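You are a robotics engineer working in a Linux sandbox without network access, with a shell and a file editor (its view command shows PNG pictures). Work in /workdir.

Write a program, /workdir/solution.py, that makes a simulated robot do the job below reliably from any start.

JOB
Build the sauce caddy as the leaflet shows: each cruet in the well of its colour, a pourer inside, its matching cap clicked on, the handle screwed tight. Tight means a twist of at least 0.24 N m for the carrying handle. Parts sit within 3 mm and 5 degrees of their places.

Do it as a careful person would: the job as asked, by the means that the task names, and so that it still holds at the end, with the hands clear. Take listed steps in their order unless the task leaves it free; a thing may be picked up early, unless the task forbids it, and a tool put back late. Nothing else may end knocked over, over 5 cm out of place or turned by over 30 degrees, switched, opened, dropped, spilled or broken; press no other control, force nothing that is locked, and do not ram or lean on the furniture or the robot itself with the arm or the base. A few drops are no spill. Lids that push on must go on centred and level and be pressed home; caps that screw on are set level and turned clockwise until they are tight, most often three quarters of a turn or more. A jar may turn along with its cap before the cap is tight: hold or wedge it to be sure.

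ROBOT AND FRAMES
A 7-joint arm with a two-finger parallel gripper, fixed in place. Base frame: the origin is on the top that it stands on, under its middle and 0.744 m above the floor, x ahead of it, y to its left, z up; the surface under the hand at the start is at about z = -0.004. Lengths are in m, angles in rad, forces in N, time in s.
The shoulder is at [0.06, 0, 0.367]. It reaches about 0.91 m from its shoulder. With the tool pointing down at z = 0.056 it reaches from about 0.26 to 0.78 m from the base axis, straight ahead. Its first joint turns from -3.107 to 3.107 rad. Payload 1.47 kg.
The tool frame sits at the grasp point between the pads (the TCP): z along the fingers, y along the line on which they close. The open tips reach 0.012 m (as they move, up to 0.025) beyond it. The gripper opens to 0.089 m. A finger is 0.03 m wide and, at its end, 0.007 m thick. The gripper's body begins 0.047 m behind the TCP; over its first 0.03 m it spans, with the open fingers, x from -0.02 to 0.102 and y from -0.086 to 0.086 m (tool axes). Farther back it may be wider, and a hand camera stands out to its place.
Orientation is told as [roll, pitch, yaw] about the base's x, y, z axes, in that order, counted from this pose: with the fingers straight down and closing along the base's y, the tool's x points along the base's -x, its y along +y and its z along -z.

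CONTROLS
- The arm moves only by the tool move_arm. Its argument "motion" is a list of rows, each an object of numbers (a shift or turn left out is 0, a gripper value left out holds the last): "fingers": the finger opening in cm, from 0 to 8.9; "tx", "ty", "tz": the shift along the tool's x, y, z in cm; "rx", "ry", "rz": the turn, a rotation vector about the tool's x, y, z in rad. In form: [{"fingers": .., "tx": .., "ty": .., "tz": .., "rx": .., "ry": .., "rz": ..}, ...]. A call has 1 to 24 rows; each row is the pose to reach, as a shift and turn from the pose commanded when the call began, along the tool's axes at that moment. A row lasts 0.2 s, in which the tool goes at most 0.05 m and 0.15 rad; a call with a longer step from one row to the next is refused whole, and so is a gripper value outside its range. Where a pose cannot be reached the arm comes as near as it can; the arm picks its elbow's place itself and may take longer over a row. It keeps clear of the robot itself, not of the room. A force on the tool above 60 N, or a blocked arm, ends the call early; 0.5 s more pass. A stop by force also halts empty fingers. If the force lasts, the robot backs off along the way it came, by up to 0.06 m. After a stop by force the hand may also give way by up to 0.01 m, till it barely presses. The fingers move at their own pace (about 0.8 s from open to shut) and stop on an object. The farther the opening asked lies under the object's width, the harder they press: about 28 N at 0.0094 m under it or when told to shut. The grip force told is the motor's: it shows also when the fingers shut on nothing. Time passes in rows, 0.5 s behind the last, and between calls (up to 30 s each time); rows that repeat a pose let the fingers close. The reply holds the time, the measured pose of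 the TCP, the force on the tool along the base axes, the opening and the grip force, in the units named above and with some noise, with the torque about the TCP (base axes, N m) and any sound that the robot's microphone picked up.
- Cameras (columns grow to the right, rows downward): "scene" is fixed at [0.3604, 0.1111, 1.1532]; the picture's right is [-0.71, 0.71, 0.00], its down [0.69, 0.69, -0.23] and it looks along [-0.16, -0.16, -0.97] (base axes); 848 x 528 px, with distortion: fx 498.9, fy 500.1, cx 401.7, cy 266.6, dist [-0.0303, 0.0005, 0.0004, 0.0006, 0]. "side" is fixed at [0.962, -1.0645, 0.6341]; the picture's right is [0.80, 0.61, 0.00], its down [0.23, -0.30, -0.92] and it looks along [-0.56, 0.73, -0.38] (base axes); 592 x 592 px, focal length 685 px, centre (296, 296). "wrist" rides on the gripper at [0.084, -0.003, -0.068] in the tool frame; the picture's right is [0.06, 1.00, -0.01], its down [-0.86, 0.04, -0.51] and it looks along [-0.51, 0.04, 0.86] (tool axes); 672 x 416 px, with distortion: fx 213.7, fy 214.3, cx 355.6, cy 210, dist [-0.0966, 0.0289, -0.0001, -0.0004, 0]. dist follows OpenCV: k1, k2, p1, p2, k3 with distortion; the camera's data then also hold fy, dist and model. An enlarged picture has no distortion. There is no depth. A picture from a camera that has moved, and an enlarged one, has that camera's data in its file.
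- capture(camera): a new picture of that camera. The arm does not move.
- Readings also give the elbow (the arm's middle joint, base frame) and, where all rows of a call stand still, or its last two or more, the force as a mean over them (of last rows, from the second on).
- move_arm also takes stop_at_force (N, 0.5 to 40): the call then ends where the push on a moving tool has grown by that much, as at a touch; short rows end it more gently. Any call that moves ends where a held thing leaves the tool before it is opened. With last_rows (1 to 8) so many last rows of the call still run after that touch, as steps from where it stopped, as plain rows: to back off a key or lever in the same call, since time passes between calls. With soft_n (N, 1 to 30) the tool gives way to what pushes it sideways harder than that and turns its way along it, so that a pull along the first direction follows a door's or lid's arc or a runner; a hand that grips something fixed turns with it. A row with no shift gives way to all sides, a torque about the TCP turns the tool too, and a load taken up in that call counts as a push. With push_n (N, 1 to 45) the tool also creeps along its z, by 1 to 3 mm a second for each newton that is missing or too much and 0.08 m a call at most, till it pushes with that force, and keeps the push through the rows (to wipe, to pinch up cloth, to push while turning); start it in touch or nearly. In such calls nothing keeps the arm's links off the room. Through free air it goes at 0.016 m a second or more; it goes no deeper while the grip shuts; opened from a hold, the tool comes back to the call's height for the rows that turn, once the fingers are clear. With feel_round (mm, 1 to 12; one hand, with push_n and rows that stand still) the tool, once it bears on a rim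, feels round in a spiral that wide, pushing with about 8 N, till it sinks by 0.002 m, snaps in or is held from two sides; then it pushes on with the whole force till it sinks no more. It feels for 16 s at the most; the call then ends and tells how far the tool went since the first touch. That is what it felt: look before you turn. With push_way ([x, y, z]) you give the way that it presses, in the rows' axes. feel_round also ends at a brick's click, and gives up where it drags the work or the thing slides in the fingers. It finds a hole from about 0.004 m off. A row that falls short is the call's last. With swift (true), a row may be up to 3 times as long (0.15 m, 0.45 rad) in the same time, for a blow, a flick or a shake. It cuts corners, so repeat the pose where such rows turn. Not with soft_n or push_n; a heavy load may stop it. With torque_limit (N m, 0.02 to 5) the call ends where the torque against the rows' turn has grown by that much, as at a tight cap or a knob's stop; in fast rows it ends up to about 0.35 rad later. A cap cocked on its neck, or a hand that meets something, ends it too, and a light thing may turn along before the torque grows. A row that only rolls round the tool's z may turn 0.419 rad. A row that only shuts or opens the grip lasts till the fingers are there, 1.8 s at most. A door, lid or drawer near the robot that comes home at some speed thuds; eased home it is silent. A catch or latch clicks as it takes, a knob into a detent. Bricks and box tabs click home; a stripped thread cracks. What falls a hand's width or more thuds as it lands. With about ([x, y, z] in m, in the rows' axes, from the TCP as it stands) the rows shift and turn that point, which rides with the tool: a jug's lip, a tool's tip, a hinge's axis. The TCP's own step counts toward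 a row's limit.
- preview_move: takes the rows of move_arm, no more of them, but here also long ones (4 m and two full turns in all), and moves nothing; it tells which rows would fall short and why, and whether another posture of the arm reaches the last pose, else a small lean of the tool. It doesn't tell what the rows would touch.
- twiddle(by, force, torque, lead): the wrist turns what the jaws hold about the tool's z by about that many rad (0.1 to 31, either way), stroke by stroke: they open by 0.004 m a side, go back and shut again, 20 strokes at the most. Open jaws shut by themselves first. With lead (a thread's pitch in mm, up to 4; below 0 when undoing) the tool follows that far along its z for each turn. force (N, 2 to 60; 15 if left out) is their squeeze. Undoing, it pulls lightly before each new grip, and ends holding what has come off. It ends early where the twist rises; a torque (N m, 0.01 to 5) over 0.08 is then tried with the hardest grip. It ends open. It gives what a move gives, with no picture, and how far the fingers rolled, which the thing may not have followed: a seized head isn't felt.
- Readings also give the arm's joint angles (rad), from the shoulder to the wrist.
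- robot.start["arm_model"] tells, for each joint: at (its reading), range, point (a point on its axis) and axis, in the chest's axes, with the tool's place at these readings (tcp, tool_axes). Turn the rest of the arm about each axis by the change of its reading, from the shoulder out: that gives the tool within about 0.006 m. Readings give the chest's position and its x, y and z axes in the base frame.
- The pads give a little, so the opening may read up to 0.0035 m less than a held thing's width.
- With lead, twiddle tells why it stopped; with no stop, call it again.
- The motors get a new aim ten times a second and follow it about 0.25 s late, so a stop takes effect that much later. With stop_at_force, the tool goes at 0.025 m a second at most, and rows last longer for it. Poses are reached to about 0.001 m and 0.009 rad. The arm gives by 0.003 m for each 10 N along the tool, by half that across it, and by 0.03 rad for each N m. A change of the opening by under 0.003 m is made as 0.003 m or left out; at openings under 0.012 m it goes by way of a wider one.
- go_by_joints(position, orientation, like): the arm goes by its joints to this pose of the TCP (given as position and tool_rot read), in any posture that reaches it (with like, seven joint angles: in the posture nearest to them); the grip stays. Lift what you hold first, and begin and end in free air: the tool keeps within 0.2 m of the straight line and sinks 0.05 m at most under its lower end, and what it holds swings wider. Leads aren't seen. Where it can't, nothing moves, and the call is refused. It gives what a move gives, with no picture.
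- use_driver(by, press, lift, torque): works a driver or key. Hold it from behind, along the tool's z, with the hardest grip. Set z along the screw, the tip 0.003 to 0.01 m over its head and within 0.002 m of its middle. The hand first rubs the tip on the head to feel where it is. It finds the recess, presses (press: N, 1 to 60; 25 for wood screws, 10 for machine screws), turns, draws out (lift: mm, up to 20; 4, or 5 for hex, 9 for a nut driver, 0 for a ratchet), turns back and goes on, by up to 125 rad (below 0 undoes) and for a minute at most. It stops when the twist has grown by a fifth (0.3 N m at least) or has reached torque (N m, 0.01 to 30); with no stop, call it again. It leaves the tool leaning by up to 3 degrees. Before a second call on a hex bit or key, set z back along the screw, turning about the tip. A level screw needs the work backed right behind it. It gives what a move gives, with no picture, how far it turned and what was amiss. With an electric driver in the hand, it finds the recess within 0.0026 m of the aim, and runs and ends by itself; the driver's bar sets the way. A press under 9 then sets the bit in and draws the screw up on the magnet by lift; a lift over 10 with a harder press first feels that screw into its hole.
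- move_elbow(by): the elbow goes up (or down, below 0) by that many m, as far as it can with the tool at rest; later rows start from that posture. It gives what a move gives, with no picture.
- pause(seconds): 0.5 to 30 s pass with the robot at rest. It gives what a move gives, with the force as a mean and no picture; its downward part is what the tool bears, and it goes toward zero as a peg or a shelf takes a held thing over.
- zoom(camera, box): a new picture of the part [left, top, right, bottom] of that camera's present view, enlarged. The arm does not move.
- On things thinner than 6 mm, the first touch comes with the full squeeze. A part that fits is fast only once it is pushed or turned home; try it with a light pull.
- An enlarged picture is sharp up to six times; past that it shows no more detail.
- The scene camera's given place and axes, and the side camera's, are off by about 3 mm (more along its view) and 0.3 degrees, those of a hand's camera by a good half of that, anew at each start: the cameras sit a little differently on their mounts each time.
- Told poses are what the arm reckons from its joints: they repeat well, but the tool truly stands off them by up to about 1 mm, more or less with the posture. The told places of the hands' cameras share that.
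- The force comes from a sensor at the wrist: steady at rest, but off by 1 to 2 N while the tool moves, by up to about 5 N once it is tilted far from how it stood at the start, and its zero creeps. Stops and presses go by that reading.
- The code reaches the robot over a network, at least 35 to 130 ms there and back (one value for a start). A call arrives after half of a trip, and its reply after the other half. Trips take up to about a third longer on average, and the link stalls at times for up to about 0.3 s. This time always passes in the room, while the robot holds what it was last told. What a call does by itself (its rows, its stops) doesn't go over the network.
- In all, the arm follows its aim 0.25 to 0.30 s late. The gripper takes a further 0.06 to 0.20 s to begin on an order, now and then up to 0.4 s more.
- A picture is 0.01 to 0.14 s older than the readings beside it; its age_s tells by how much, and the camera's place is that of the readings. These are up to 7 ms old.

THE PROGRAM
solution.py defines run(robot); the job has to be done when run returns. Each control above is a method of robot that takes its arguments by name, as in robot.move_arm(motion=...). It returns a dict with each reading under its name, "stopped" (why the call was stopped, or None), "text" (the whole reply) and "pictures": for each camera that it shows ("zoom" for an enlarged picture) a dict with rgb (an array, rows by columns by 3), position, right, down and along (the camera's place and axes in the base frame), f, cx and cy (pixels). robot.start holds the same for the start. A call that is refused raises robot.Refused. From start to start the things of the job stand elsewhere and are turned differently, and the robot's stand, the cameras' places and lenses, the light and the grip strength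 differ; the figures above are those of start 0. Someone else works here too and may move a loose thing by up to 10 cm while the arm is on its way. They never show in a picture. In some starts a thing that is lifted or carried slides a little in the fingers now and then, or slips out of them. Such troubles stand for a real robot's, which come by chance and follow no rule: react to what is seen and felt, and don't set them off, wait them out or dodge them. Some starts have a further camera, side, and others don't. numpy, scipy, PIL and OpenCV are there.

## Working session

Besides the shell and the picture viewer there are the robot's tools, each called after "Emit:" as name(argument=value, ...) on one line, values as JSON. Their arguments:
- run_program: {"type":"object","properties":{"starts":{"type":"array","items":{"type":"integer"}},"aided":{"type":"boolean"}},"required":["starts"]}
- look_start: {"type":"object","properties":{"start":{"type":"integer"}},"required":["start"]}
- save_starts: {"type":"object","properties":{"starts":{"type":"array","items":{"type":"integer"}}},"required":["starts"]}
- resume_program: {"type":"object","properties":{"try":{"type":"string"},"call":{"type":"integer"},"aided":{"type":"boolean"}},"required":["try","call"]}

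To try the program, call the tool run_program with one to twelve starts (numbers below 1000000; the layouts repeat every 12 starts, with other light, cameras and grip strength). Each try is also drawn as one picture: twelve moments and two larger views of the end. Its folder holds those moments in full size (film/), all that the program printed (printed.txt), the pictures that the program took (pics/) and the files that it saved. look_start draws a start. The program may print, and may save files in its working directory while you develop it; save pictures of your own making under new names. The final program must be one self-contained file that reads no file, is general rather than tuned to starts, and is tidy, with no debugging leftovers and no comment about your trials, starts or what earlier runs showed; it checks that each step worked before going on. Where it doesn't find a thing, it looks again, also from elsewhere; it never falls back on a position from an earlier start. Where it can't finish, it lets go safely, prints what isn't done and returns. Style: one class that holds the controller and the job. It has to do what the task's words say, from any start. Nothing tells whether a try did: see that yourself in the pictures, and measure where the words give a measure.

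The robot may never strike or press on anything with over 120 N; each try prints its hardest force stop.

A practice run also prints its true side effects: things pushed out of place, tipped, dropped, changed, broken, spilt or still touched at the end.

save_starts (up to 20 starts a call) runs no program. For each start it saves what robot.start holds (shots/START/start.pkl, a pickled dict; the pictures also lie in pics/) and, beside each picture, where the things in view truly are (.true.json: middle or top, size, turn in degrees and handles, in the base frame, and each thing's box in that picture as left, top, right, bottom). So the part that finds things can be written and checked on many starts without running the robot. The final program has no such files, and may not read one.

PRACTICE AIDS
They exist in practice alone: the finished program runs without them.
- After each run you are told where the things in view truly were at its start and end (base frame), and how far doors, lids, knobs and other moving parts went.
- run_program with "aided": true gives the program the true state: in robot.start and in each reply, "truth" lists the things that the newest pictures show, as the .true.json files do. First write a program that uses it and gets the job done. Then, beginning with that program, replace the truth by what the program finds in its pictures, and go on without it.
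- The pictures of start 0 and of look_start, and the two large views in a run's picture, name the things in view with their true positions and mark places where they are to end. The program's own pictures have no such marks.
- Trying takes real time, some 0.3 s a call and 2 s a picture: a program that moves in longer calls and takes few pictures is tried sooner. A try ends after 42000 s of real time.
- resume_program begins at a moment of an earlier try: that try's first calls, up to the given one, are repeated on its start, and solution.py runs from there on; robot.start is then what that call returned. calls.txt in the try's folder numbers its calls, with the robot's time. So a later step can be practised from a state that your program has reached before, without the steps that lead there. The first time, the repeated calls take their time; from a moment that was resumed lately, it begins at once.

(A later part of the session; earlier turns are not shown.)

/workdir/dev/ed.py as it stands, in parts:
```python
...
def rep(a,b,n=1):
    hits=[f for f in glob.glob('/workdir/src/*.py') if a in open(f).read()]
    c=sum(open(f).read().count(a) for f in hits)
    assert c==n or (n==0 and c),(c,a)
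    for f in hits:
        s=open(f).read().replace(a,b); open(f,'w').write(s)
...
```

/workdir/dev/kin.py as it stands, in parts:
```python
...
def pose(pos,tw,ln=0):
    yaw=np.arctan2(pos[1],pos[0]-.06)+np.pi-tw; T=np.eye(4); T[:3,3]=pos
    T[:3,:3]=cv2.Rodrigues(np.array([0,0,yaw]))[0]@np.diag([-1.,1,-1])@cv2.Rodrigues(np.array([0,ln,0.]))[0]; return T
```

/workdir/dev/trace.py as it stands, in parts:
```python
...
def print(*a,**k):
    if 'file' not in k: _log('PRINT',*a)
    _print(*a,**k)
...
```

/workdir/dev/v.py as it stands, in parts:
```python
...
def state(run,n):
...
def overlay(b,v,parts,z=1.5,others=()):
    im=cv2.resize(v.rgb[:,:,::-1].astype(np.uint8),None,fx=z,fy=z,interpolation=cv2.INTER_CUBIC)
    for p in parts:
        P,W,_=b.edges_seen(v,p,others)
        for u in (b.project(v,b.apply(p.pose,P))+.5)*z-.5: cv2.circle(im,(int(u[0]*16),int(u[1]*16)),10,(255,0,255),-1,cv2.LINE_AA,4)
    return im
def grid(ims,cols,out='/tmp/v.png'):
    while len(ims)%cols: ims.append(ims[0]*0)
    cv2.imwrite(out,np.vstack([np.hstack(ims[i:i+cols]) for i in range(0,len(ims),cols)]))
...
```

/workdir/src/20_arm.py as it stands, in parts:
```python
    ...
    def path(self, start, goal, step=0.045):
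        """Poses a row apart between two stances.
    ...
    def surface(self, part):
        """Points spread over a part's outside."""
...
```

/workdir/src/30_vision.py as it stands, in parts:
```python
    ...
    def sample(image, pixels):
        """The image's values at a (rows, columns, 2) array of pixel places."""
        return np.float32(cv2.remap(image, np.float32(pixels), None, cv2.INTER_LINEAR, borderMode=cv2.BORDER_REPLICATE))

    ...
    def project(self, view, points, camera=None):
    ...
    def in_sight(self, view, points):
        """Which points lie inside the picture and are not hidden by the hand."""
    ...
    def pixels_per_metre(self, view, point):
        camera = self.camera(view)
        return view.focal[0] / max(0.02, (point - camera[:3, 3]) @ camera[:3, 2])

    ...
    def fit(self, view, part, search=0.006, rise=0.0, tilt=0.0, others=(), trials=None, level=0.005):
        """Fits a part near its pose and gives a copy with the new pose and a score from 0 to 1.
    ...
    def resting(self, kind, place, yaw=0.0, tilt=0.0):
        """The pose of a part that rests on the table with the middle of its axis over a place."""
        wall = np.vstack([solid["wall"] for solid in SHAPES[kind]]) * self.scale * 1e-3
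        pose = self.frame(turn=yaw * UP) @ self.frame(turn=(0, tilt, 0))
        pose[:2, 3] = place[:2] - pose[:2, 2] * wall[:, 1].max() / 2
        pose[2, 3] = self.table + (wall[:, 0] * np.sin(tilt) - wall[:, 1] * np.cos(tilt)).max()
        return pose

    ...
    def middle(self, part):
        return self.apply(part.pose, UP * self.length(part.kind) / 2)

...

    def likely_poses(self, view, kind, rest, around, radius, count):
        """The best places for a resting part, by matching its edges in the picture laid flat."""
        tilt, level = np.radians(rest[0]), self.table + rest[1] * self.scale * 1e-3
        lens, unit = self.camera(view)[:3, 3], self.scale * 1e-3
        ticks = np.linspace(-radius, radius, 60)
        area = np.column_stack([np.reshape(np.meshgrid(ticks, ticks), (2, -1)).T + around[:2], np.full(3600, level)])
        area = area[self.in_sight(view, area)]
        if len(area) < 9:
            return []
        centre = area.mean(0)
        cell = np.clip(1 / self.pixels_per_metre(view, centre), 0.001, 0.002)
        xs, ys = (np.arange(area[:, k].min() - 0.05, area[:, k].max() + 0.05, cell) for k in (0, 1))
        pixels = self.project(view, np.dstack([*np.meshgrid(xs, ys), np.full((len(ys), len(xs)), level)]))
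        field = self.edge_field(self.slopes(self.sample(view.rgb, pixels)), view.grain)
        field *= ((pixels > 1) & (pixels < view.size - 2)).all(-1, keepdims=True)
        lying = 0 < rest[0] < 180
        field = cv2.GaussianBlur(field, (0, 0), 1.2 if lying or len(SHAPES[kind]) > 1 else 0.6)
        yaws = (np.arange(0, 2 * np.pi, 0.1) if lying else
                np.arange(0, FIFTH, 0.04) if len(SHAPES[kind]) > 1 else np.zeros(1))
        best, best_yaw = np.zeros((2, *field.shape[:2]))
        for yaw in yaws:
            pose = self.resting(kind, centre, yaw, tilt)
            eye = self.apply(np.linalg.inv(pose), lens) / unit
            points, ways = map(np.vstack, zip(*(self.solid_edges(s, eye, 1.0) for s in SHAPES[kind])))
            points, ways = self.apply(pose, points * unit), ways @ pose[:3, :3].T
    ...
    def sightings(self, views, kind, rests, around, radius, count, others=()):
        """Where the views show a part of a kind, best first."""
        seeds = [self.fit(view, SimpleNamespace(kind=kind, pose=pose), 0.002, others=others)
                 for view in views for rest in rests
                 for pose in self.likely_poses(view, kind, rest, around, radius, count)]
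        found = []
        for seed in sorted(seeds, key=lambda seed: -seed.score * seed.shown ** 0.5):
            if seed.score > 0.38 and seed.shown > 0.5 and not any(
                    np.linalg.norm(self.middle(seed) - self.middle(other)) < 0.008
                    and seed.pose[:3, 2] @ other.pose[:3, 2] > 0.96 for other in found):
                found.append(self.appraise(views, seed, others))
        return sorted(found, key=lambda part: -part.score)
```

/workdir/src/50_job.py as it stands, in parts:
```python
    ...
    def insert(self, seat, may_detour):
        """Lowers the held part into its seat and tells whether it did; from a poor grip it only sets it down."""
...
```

```bash
cd /workdir && ls dev runs | head -120; cat dev/build.sh dev/v.py dev/t_drop.py; ls dev/*trace* 2>/dev/null
```

```text
dev:
build.sh
clean.py
common.py
det.py
dims.py
ed.py
ex2.py
ex_base.py
flip.py
kin.py
lg.sh
measure.py
mont.py
ov.sh
resume.py
st.sh
sweep.py
t_drop.py
tight.py
trace.py
up.sh
v.py

runs:
002_start4
005_start1
006_start1
007_start1
008_start10
008_start12
008_start16
008_start2
008_start29
008_start3
008_start31
008_start32
008_start35
008_start500005
008_start6
008_start9
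009_start0
009_start10
009_start2
009_start3
010_start0
010_start10
010_start2
011_start0
011_start10
011_start2
012_start0
013_start0
014_start0
014_start2
014_start6
015_start120
015_start121
015_start122
015_start123
015_start124
015_start125
015_start126
015_start127
015_start128
015_start129
015_start130
015_start131
016_start0
017_start120
017_start123
017_start124
017_start131
018_start121
018_start125
018_start128
018_start130
#!/bin/bash
# build.sh [final]
cd /workdir
python3 - "$1" <<'P'
import sys,glob
s='\n'.join(open(f).read().rstrip('\n')+'\n' for f in sorted(glob.glob('src/*.py')))
open('dev/clean.py','w').write(s)
if sys.argv[1]!='final': s+=open('dev/trace.py').read()
if sys.argv[1] not in('','final'): s+=open(sys.argv[1]).read()
open('solution.py','w').write(s); compile(s,'solution.py','exec'); print(len(s.split('\n')),'lines')
P
import sys,os; os.environ['OMP_NUM_THREADS']='1'; sys.path.insert(0,'/workdir/dev')
from common import *
exec(open('/workdir/dev/clean.py').read())
np.set_printoptions(precision=3,suppress=True,linewidth=200)
_C={}
def views(run):
    if run not in _C: _C[run]=pickle.load(open(glob.glob(f'/workdir/runs/{run.replace("_","_start")}/views.pkl')[0],'rb'))
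    return _C[run]
def state(run,n):
    d=views(run)[n]; b=CaddyBuilder.__new__(CaddyBuilder); b.tool=d['tool']; b.gap=d['gap']; b.mount_fix=d['fix']; b.scale=d['scale']; b.table=d['table']; b.held=None
    b.parts=[]
    for k,c,P,h,seat in d['parts']:
        b.parts.append(SimpleNamespace(kind=k,colour=c,pose=P,seat=seat))
        if h: b.held=b.parts[-1]; b.grip=np.linalg.inv(b.tool)@P
    b.base=b.parts[0] if b.parts else None; b.log=lambda *a:None
    v=b.view_of(dict(d,rgb=cv2.imdecode(d['rgb'],1))); v.fits=d['fits']; v.n=n
    return b,v
def overlay(b,v,parts,z=1.5,others=()):
    im=cv2.resize(v.rgb[:,:,::-1].astype(np.uint8),None,fx=z,fy=z,interpolation=cv2.INTER_CUBIC)
    for p in parts:
        P,W,_=b.edges_seen(v,p,others)
        for u in (b.project(v,b.apply(p.pose,P))+.5)*z-.5: cv2.circle(im,(int(u[0]*16),int(u[1]*16)),10,(255,0,255),-1,cv2.LINE_AA,4)
    return im
def grid(ims,cols,out='/tmp/v.png'):
    while len(ims)%cols: ims.append(ims[0]*0)
    cv2.imwrite(out,np.vstack([np.hstack(ims[i:i+cols]) for i in range(0,len(ims),cols)]))
if __name__=='__main__':
    ims=[]; A=[(a.split(':')[0],n) for a in sys.argv[1:] for n in a.split(':')[1].split(',')]
    z=1.4 if len(A)==1 else 1 if len(A)<5 else .7
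    for run,n in A:
        b,v=state(run,int(n.rstrip('r')))
        im=overlay(b,v,[] if n[-1]=='r' else [SimpleNamespace(kind=f[0],pose=f[2]) for f in v.fits],z)
        cv2.putText(im,f'{run}:{n} '+' '.join('%.2f'%f[3] for f in v.fits),(5,18),0,.55,(0,255,255),2); ims.append(im)
    grid(ims,1 if len(A)==1 else 2 if len(A)<5 else 3)

def _drop(b,part,rng):
    places=b.roomy_places[np.linalg.norm(b.roomy_places-b.base.pose[:2,3],axis=1)>0.16]
    place=places[rng.integers(len(places))]; tw=np.clip(b.stance(b.tool)[3],-2,2)
    b.travel(b.tool_pose([*place,rng.uniform(0.12,0.16)],tw,rng.uniform(0.1,0.5)))
    d=np.r_[rng.normal(0,0.008,2),0]
    b.held=None; b.follow([b.frame(d*k)@b.tool for k in (1,2,3)],b.gap+0.02)
    part.pose=b.tool@b.grip; part.pose=b.resting(part.kind,b.middle(part)); part.lost=True
    print('dropped',part.kind,b.middle(part).round(3))
def _truth(b,robot,part):
    t=robot.capture(camera='scene').get('truth') or []
    t=t['things'] if isinstance(t,dict) else t
    t=[x for x in t if x['name'].endswith(part.kind) and (part.colour or '') in x['name']]
    if t:
        x=min(t,key=lambda x:np.linalg.norm(x['centre']-b.middle(part))); _log('TRUTH',{k:v for k,v in x.items() if k not in('box','handles')},'mine',b.middle(part),part)
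def _run(robot):
    b=CaddyBuilder(robot); b.get_ready(); b.measure_base(); b.find_parts()
    rng=np.random.default_rng(int(b.scale*1e5))
    for kind in KINDS:
        ps=[p for p in b.parts if p.kind==kind and p.pose[2,2]>.9 or kind=='handle'==p.kind]
        if not ps: continue
        part=ps[rng.integers(len(ps))]; seat=b.seat_of(kind,part.colour or ('red' if kind=='pourer' else None)); b.tried=[]; dropped=False
        try:
            for attempt in range(8):
                try:
                    for o in b.parts:
                        if o.lost: b.search(o)
                    if dropped and (part.pose[2,2]>.9 or kind=='handle'): print('RECOVERED',kind,attempt); break
                    if not b.held: b.pick(part,seat)
                    if not dropped: dropped=True; _drop(b,part,rng); continue
                    b.set_down(seat); b.inspect(part,b.middle(part))
                except InterruptedError as e: print('upset',e); b.back_off()
            else: raise RuntimeError('attempts')
        except RuntimeError as e:
            print('FAILED',kind,e); b.give_up(); b.back_off()
            if part.lost: b.parts.remove(part)
KINDS='cap pourer sleeve cruet cap pourer'.split()
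dev/trace.py
```

```bash
cd /workdir && cat dev/trace.py dev/common.py dev/ov.sh dev/up.sh dev/lg.sh dev/st.sh dev/tight.py dev/ed.py
```

```text
# ---- dev tracing
import time as _time, pickle as _pickle, traceback as _tb
_LOG=open('log.txt','w'); _D=[0]; _N=[0,0]; _VIEWS=[]
def _f(x):
    if isinstance(x,SimpleNamespace):
        if hasattr(x,'kind'): return '%s/%s@%s'%(x.kind,getattr(x,'colour',''),np.round(x.pose[:3,3]*1e3,1).tolist())+('' if x.pose[2,2]>.999 else ' ax%s'%np.round(x.pose[:3,2],2).tolist())
        return 'view%s'%getattr(x,'n','')
    if isinstance(x,np.ndarray) and x.shape==(4,4): return 'P%s'%np.round(_B[0].stance(x),3).tolist()
    if isinstance(x,(np.ndarray,float,np.floating)): return str(np.round(x,4).tolist()) if np.size(x)<8 else 'arr'
    if isinstance(x,(list,tuple)): return '[%d]'%len(x) if len(x)>7 else '['+' '.join(map(_f,x))+']'
    if callable(x): return x.__name__
    return str(x).replace('\n',' | ')
def _log(*a): print('%6.1f #%d '%(_B[0].reply['time_s'],_N[0])+' '*_D[0]+' '.join(map(_f,a)),file=_LOG,flush=True)
CaddyBuilder.log=lambda s,*a:_log(*a)
_B=[None]
def _wrap(name,enter):
    fn=getattr(CaddyBuilder,name,None)
    if fn is None: return
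    def g(s,*a,**k):
        if enter: _log('>',name,*a)
        _D[0]+=1
        try: r=fn(s,*a,**k)
        finally: _D[0]-=1
        if r is not None or not enter: _log('<',name,r)
        return r
    setattr(CaddyBuilder,name,g)
for _n in 'install pick insert inspect search stand_up set_down find_base measure_base find_parts screw_tight tighten click_on back_off change_posture_ unwind recover take_out nudge give_up feel_in'.split(): _wrap(_n,True)
for _n in 'sort_out is_seated height_over_seat final_check'.split(): _wrap(_n,False)
_Q=[0]; _BEST=[]
def _quiet(name):
    fn=getattr(CaddyBuilder,name)
    def g(s,*a,**k):
        _Q[0]+=1
        try: r=fn(s,*a,**k)
        finally: _Q[0]-=1
        if name=='sightings': _log('sightings',a[1],' '.join('%.2f/%d%s%s'%(p.score,len(p.weights),np.round(s.middle(p)[:2]*1e3).astype(int).tolist(),'' if p.pose[2,2]>.9 else 't%dy%d'%(np.degrees(np.arccos(np.clip(p.pose[2,2],-1,1))),np.degrees(np.arctan2(p.pose[1,2],p.pose[0,2])))) for p in r[:8]))
        return r
    setattr(CaddyBuilder,name,g)
_quiet('sightings'); _quiet('find_base')
_fit=CaddyBuilder.fit
def _fit2(s,view,part,*a,**k):
    r=_fit(s,view,part,*a,**k)
    _BEST.append((SimpleNamespace(n=view.n),_light(r,('match',)))); del _BEST[:-8]
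    if not _Q[0]:
        _log('fit',view,part.kind,'held' if part is s.held else '','%.2f shown %.2f'%(r.score,r.shown),'d',np.round((r.pose-part.pose)[:3,3]*1e3,1),'rot',np.round(cv2.Rodrigues(r.pose[:3,:3]@part.pose[:3,:3].T)[0].ravel(),3))
        _VIEWS[view.n]['fits'].append((part.kind,part.pose.copy(),r.pose.copy(),r.score))
    return r
CaddyBuilder.fit=_fit2
_vo=CaddyBuilder.view_of
def _vo2(s,p):
    _B[0]=s; v=_vo(s,p); v.n=len(_VIEWS)
    _VIEWS.append(dict(p,rgb=cv2.imencode('.jpg',p['rgb'],[1,97,cv2.IMWRITE_JPEG_SAMPLING_FACTOR,cv2.IMWRITE_JPEG_SAMPLING_FACTOR_444])[1],tool=s.tool,gap=s.gap,call=_N[0],fits=[],fix=s.mount_fix,scale=s.scale,table=s.table,parts=[(q.kind,getattr(q,'colour',None),q.pose.copy(),q is s.held,getattr(q,'seat',None)) for q in s.parts]))
    return v
CaddyBuilder.view_of=_vo2
_KEYS={'stopped','text','time_s','position','tool_rot','contact_force','moment','grip_width','finger_force','joint angles','elbow','chest position','chest axes','pictures','truth','mean force',"joints allow a turn about the tool's z of"}
class _Robot:
    def __init__(s,r): s.r=r; s.start=r.start; s.Refused=r.Refused; s.seen={}
    def __getattr__(s,name):
        def g(**k):
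            _N[0]+=1
            r=getattr(s.r,name)(**k)
            opts={a:b for a,b in k.items() if a not in('motion','box','camera')}
            extra=[l for l in r['text'].split('\n') if l.split(':')[0] not in _KEYS]
            if name=='preview_move':
                if 'fall short: row' in r['text']: _log('preview',r['text'][r['text'].find('('):][:130])
            elif name!='zoom':
                b=_B[0]; T=b.frame(r['position'],Rotation.from_euler('xyz',r['tool_rot']).as_rotvec())@FINGERS_DOWN
                _log('.',name if name!='move_arm' else 'm%d'%len(k['motion']),opts if opts and name!='go_by_joints' else '',T,'g%.1f'%(r['grip_width']*1e3),'F',np.round(r['contact_force'],1),'Mz %.2f q '%r['moment'][2]+' '.join('%.1f'%q for q in r['joint angles'])+' ;','STOP' if r['stopped'] else '',re.sub('; the commanded pose now lies[^|]*| on the tool changed by as much as was asked','',' | '.join(extra))[:500])
            return r
        return g
_inst=CaddyBuilder.install; _SN={}
def _light(x,drop): return SimpleNamespace(**{k:v for k,v in vars(x).items() if k not in drop})
def _inst2(s,*a):
    d={k:v for k,v in vars(s).items() if k not in('robot','base','overviews','reply')}
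    d['parts']=[_light(p,('fits','match')) for p in s.parts]; d['first_view']=_light(s.first_view,('rgb','slopes','field'))
    _SN[_N[0]]=_pickle.dumps((a,d)); _SN['ov']=[_light(v,('rgb','slopes','field')) for v in s.overviews]
    return _inst(s,*a)
CaddyBuilder.install=_inst2
_print=print
def print(*a,**k):
    if 'file' not in k: _log('PRINT',*a)
    _print(*a,**k)
_bp=CaddyBuilder.best_pose
def _bp2(s,poses,cost,*a):
    r=_bp(s,poses,cost,*a); _log('POSE',None if r is None else poses[r],'cost',np.min(cost),None if r is None else cost[r]); return r
CaddyBuilder.best_pose=_bp2
_cf=CaddyBuilder.confirm
def _cf2(s,part,*a):
    old=part.pose.copy(); _Q[0]+=1; _BEST.clear()
    try: _cf(s,part,*a)
    finally:
        _Q[0]-=1
        if _BEST:
            v,r=max(_BEST,key=lambda e:e[1].score); _VIEWS[v.n]['fits'].append((part.kind,old,r.pose.copy(),r.score))
            _log('confirm',v,part.kind,'%.2f shown %.2f'%(r.score,r.shown),'d',np.round((r.pose-old)[:3,3]*1e3,1),'yaw %.3f'%cv2.Rodrigues(r.pose[:3,:3]@old[:3,:3].T)[0].ravel()[2])
CaddyBuilder.confirm=_cf2
_run=run
def run(robot):
    t=_time.time(); c=_time.process_time()
    try: _run(_Robot(robot))
    except Exception: _log('CRASH',_tb.format_exc()); print(_tb.format_exc()[-120:])
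    import resource; _log('END real %.0f cpu %.0f MB %d'%(_time.time()-t,_time.process_time()-c,resource.getrusage(0).ru_maxrss/1e3))
    _pickle.dump(_SN,open('states.pkl','wb'))
    _pickle.dump(_VIEWS,open('views.pkl','wb'))
import json,pickle,os,sys,glob,numpy as np,cv2
sys.path.insert(0,'/workdir/dev'); sys.path.insert(0,'/workdir')
from mont import mont
def shot(s): return pickle.load(open(f'/workdir/shots/{s}/start.pkl','rb'))
def truth(s):
    seen={}
    for f in glob.glob(f'/workdir/shots/{s}/pics/*.true.json'):
        for t in json.load(open(f))['things']: seen[(t['name'],tuple(t['centre']))]=t
    return list(seen.values())
def loadpic(f):
    p=json.load(open(f[:-4]+'.json'))
    for k in ('position','right','down','along','dist'):
        if k in p: p[k]=np.array(p[k],float)
    p['rgb']=cv2.imread(f)[:,:,::-1].copy()
    return p
def proj(p,X):
    X=np.asarray(X,float)-p['position']
    z=X@p['along']; x=X@p['right']/z; y=X@p['down']/z
    if 'dist' in p:
        k1,k2,p1,p2,k3=p['dist']; r=x*x+y*y; g=1+r*(k1+r*(k2+r*k3))
        x,y=x*g+2*p1*x*y+p2*(r+2*x*x),y*g+p1*(r+2*y*y)+2*p2*x*y
    return np.stack([p['f']*x+p['cx'],p.get('fy',p['f'])*y+p['cy']],-1)
def ortho(p,z,x0=-.3,x1=.8,y0=-.8,y1=.7,res=.002):
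    xs=np.arange(x1,x0,-res); ys=np.arange(y1,y0,-res)
    X=np.stack(np.broadcast_arrays(xs[:,None],ys[None,:],z),-1)
    uv=proj(p,X).astype(np.float32)
    return cv2.remap(p['rgb'][:,:,::-1],uv[...,0],uv[...,1],cv2.INTER_LINEAR)
ALL=sorted((int(s) for s in os.listdir('/workdir/shots')),key=lambda s:(s%12,s))
#!/bin/bash
# ov.sh RUN [from to]: outline
awk -v a=${2:-0} -v b=${3:-99999} '{n=substr($2,2)+0; if(n>=a&&n<=b)print}' /workdir/runs/${1/_/_start}/log.txt | awk '/> inspect/{q=1} /< inspect/{q=0} !(q&&/POSE/)' | grep "PRINT\|sightings\|> search\|> install\|> pick\|> set_down\|POSE\|< inspect\|END\|CRASH\|> nudge" | sed 's/^ *[0-9.]* //; s/  */ /g; s/, / /g' | cut -c1-${4:-150}
#!/bin/bash
# up.sh RUN [before]: context of each upset
grep -B${2:-4} PRINT runs/${1/_/_start}/log.txt | sed 's/^ *[0-9.]* //; s/  */ /g; s/, / /g' | cut -c1-${3:-210}
#!/bin/bash
# lg.sh RUN from to
awk -v a=$2 -v b=$3 '{n=substr($2,2)+0; if(n>=a&&n<=b)print}' runs/${1/_/_start}/log.txt | sed 's/^ *[0-9.]* //; s/  */ /g; s/, / /g; s/ q [-0-9. ]*;/;/' | cut -c1-${4:-200}
#!/bin/bash
# st.sh RUN : statistics of a batch
python3 - "$@" <<'P'
import sys,re,glob,numpy as np
S={}
for r in sys.argv[1:]:
  for f in sorted(glob.glob(f'/workdir/runs/{r}*/log.txt')):
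    n=f.split('/')[3].replace('start',''); t=open(f).read()
    def add(k,v,c): S.setdefault(k,[]).append((float(v),n+c))
    for c,k,s,z,a in re.findall(r'(#\d+) +SEATED (\w+) (\S+) \[\S+ \S+ (\S+)\] (\S+)',t): add(('seat score',k),s,c); add(('seat dz',k),z,c); add(('seat tilt',k),a,c)
    for c,w,k,z in re.findall(r'(#\d+) +(SHORT|FELT) (\w+) \[\S+ \S+ (\S+)\]',t): add((w,k),z,c)
    for c,k,s in re.findall(r'confirm view(\d+) (\w+) (\S+)',t):
        if float(s)>.22: add(('confirm',k),s,':'+c)
    H={}
    for c,k,s in re.findall(r'fit view(\d+) (\w+) held (\S+)',t): H[c,k]=max(H.get((c,k),0),float(s))
    for (c,k),s in H.items(): add(('held',k),s,':'+c)
    for c,s in re.findall(r'(#\d+) +POSE P.* (\S+)\n',t): add(('cost',''),s,c)
    for c,F in re.findall(r'(#\d+) .*, ([-\d.]+)\] Mz.*heard: snap',t): add(('snapF',''),F,c)
    for c,q in re.findall(r'(#\d+) .* q ([-\d. ]+) ;',t):
        q=list(map(float,q.split()))
        if 3<=int(n.split('_')[1])%12<=8: add(('elbow y (wall)',''),.3*np.sin(q[1])*np.sin(q[0]),c)
for k in sorted(S):
    v=sorted(S[k]); print(*k,len(v),'med %.2f'%v[len(v)//2][0],*(['min %.2f %s'%v[0]] if k[0] not in('seat tilt','cost','elbow y (wall)') else []),*(['max %.2f %s'%v[-1]] if k[0] not in('confirm','held','seat score') else []))
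P
import sys,re,glob
for r in sys.argv[1:]:
  for f in sorted(glob.glob(f'/workdir/runs/{r}*/log.txt')):
    t=open(f).read()
    for m in re.finditer(r'> screw_tight(.*?)(> install|PRINT)',t,re.S):
        b=m.group(1); print(f.split('/')[3],'strokes',len(re.findall(r"m24 \{'push",b)),end=' ')
        for k in re.finditer(r'> tighten(.*?)< tighten (\w+)',b,re.S):
            print('[',' '.join('%s/%d'%(z[1:] if z[0]=='0' else z,float(F)) for F,z in re.findall(r', ([-\d.]+)\] Mz (\S+)',k.group(1))),k.group(2),']',end=' ')
        print()
import glob
def rep(a,b,n=1):
    hits=[f for f in glob.glob('/workdir/src/*.py') if a in open(f).read()]
    c=sum(open(f).read().count(a) for f in hits)
    assert c==n or (n==0 and c),(c,a)
    for f in hits:
        s=open(f).read().replace(a,b); open(f,'w').write(s)
def meth(name,text):
    import re
    for f in glob.glob('/workdir/src/*.py'):
        s=open(f).read()
        m=re.search(r'(    @staticmethod\n)?    def %s\(.*?(?=\n    @staticmethod|\n    def |\n    # ---|\n\ndef |\Z)'%name,s,re.S)
        if m:
            open(f,'w').write(s[:m.start()]+(text.strip('\n')+'\n' if text else '')+s[m.end()+(0 if text else 1):]); return
    raise KeyError(name)
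```

```bash
cd /workdir && cat > /tmp/s1.py <<'E'
import sys; sys.path.insert(0,'/workdir/dev')
from v import *
T=np.array([0.446,-0.010,0])
ims=[]
for n in range(54,76):
    try: b,v=state('018_128',n)
    except IndexError: break
    T[2]=b.table+0.009*b.scale
    if not b.in_sight(v,T[None])[0]: continue
    for p in b.parts: p.lost=False
    ps=b.likely_poses(v,'sleeve',(90,9),T,0.45,30)
    d=[np.linalg.norm(b.middle(SimpleNamespace(kind='sleeve',pose=p))[:2]-T[:2]) for p in ps]
    k=int(np.argmin(d)) if d else -1
    best=max((b.fit(v,SimpleNamespace(kind='sleeve',pose=b.resting('sleeve',T,y,np.pi/2)),0.003) for y in np.arange(0,6.28,0.2)),key=lambda f:f.score)
    f=b.fit(v,SimpleNamespace(kind='sleeve',pose=ps[k]),0.002) if d else None
    print(n,'ppmm %.2f'%(b.pixels_per_metre(v,T)/1e3),'rank',k,'d %.4f'%d[k],'seed %.2f'%f.score,'best %.2f'%best.score,len(best.match.weights),best.pose[:3,2])
    im=overlay(b,v,[],3); u=((b.project(v,T)+.5)*3).astype(int); im=cv2.copyMakeBorder(im,150,150,150,150,0)[u[1]:u[1]+300,u[0]:u[0]+300]; cv2.putText(im,str(n),(5,18),0,.55,(0,255,255),2); ims.append(im)
grid(ims,4)
E
python3 /tmp/s1.py
```

```text
55 ppmm 1.39 rank 9 d 0.0912 seed 0.32 best 0.54 52 [0.363 0.932 0.   ]
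56 ppmm 1.39 rank 28 d 0.0038 seed 0.49 best 0.51 55 [0.369 0.93  0.   ]
57 ppmm 1.12 rank 17 d 0.0016 seed 0.57 best 0.67 47 [0.366 0.93  0.   ]
58 ppmm 1.14 rank 11 d 0.0735 seed 0.29 best 0.74 44 [0.356 0.935 0.   ]
59 ppmm 1.23 rank 2 d 0.1031 seed 0.28 best 0.59 34 [0.368 0.93  0.   ]
60 ppmm 1.23 rank 17 d 0.0096 seed 0.29 best 0.55 48 [0.37  0.929 0.   ]
61 ppmm 1.19 rank 3 d 0.0878 seed 0.27 best 0.67 47 [0.368 0.93  0.   ]
62 ppmm 1.19 rank 26 d 0.0030 seed 0.46 best 0.65 47 [0.362 0.932 0.   ]
63 ppmm 1.39 rank 26 d 0.0048 seed 0.43 best 0.50 55 [0.362 0.932 0.   ]
64 ppmm 1.38 rank 24 d 0.0167 seed 0.19 best 0.46 55 [0.368 0.93  0.   ]
66 ppmm 1.42 rank 17 d 0.0798 seed 0.27 best 0.53 55 [0.36  0.933 0.   ]
68 ppmm 3.30 rank 0 d 0.0034 seed 0.47 best 0.71 119 [0.36  0.933 0.   ]
70 ppmm 3.55 rank 7 d 0.0019 seed 0.76 best 0.76 63 [0.35  0.937 0.   ]
71 ppmm 1.09 rank 7 d 0.0829 seed 0.20 best 0.81 45 [0.358 0.934 0.   ]
72 ppmm 1.09 rank 21 d 0.0009 seed 0.77 best 0.77 45 [0.365 0.931 0.   ]
73 ppmm 1.22 rank 7 d 0.0079 seed 0.27 best 0.50 47 [0.365 0.931 0.   ]
74 ppmm 1.22 rank 27 d 0.0066 seed 0.37 best 0.55 47 [0.375 0.927 0.   ]
75 ppmm 1.29 rank 5 d 0.0051 seed 0.46 best 0.48 61 [ 0.36   0.933 -0.   ]
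```

```bash
cd /workdir && cat > /tmp/e1.py <<'E'
import sys; sys.path.insert(0,'/workdir/dev')
from ed import *
rep('''    def likely_poses(self, view, kind, rest, around, radius, count):
        """The best places for a resting part, by matching its edges in the picture laid flat."""''',
'''    def unexplained(self, view, others):
        """A mask of the picture without the parts that are known."""
        mask = np.ones(view.rgb.shape[:2], np.uint8)
        for other in others:
            pixels = self.project(view, self.surface(other))
            if other.kind != "guard" and abs(pixels).max() < 1e4:
                cv2.fillConvexPoly(mask, cv2.convexHull(np.int32(pixels.round())), 0)
        return cv2.erode(mask, np.ones((5, 5)))

    def likely_poses(self, view, kind, rest, around, radius, count, others=()):
        """The best places for a resting part, by matching its edges in the picture laid flat."""''')
rep('''        field *= ((pixels > 1) & (pixels < view.size - 2)).all(-1, keepdims=True)
''','''        field *= ((pixels > 1) & (pixels < view.size - 2)).all(-1, keepdims=True)
        field *= self.sample(self.unexplained(view, others), pixels)[..., None]
''')
rep('for pose in self.likely_poses(view, kind, rest, around, radius, count)]','for pose in self.likely_poses(view, kind, rest, around, radius, count, others)]')
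E
python3 /tmp/e1.py && dev/build.sh && sed -i 's/T,0.45,30)/T,0.45,30,[p for p in b.parts if p.kind!="sleeve"])/' /tmp/s1.py && python3 /tmp/s1.py
```

```text
1510 lines
55 ppmm 1.39 rank 23 d 0.0855 seed 0.23 best 0.54 52 [0.363 0.932 0.   ]
56 ppmm 1.39 rank 2 d 0.0038 seed 0.49 best 0.51 55 [0.369 0.93  0.   ]
57 ppmm 1.12 rank 2 d 0.0016 seed 0.57 best 0.67 47 [0.366 0.93  0.   ]
58 ppmm 1.14 rank 26 d 0.0010 seed 0.62 best 0.74 44 [0.356 0.935 0.   ]
59 ppmm 1.23 rank 25 d 0.1579 seed 0.38 best 0.59 34 [0.368 0.93  0.   ]
60 ppmm 1.23 rank 7 d 0.0096 seed 0.29 best 0.55 48 [0.37  0.929 0.   ]
61 ppmm 1.19 rank 27 d 0.0110 seed 0.18 best 0.67 47 [0.368 0.93  0.   ]
62 ppmm 1.19 rank 3 d 0.0030 seed 0.46 best 0.65 47 [0.362 0.932 0.   ]
63 ppmm 1.39 rank 5 d 0.0048 seed 0.43 best 0.50 55 [0.362 0.932 0.   ]
64 ppmm 1.38 rank 18 d 0.0167 seed 0.19 best 0.46 55 [0.368 0.93  0.   ]
66 ppmm 1.42 rank 13 d 0.0798 seed 0.27 best 0.53 55 [0.36  0.933 0.   ]
68 ppmm 3.30 rank 0 d 0.0034 seed 0.47 best 0.71 119 [0.36  0.933 0.   ]
70 ppmm 3.55 rank 7 d 0.0019 seed 0.76 best 0.76 63 [0.35  0.937 0.   ]
71 ppmm 1.09 rank 17 d 0.1489 seed 0.43 best 0.81 45 [0.358 0.934 0.   ]
72 ppmm 1.09 rank 12 d 0.0009 seed 0.77 best 0.77 45 [0.365 0.931 0.   ]
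73 ppmm 1.22 rank 3 d 0.0079 seed 0.27 best 0.50 47 [0.365 0.931 0.   ]
74 ppmm 1.22 rank 10 d 0.0060 seed 0.32 best 0.55 47 [0.375 0.927 0.   ]
75 ppmm 1.29 rank 0 d 0.0051 seed 0.46 best 0.48 61 [ 0.36   0.933 -0.   ]
```

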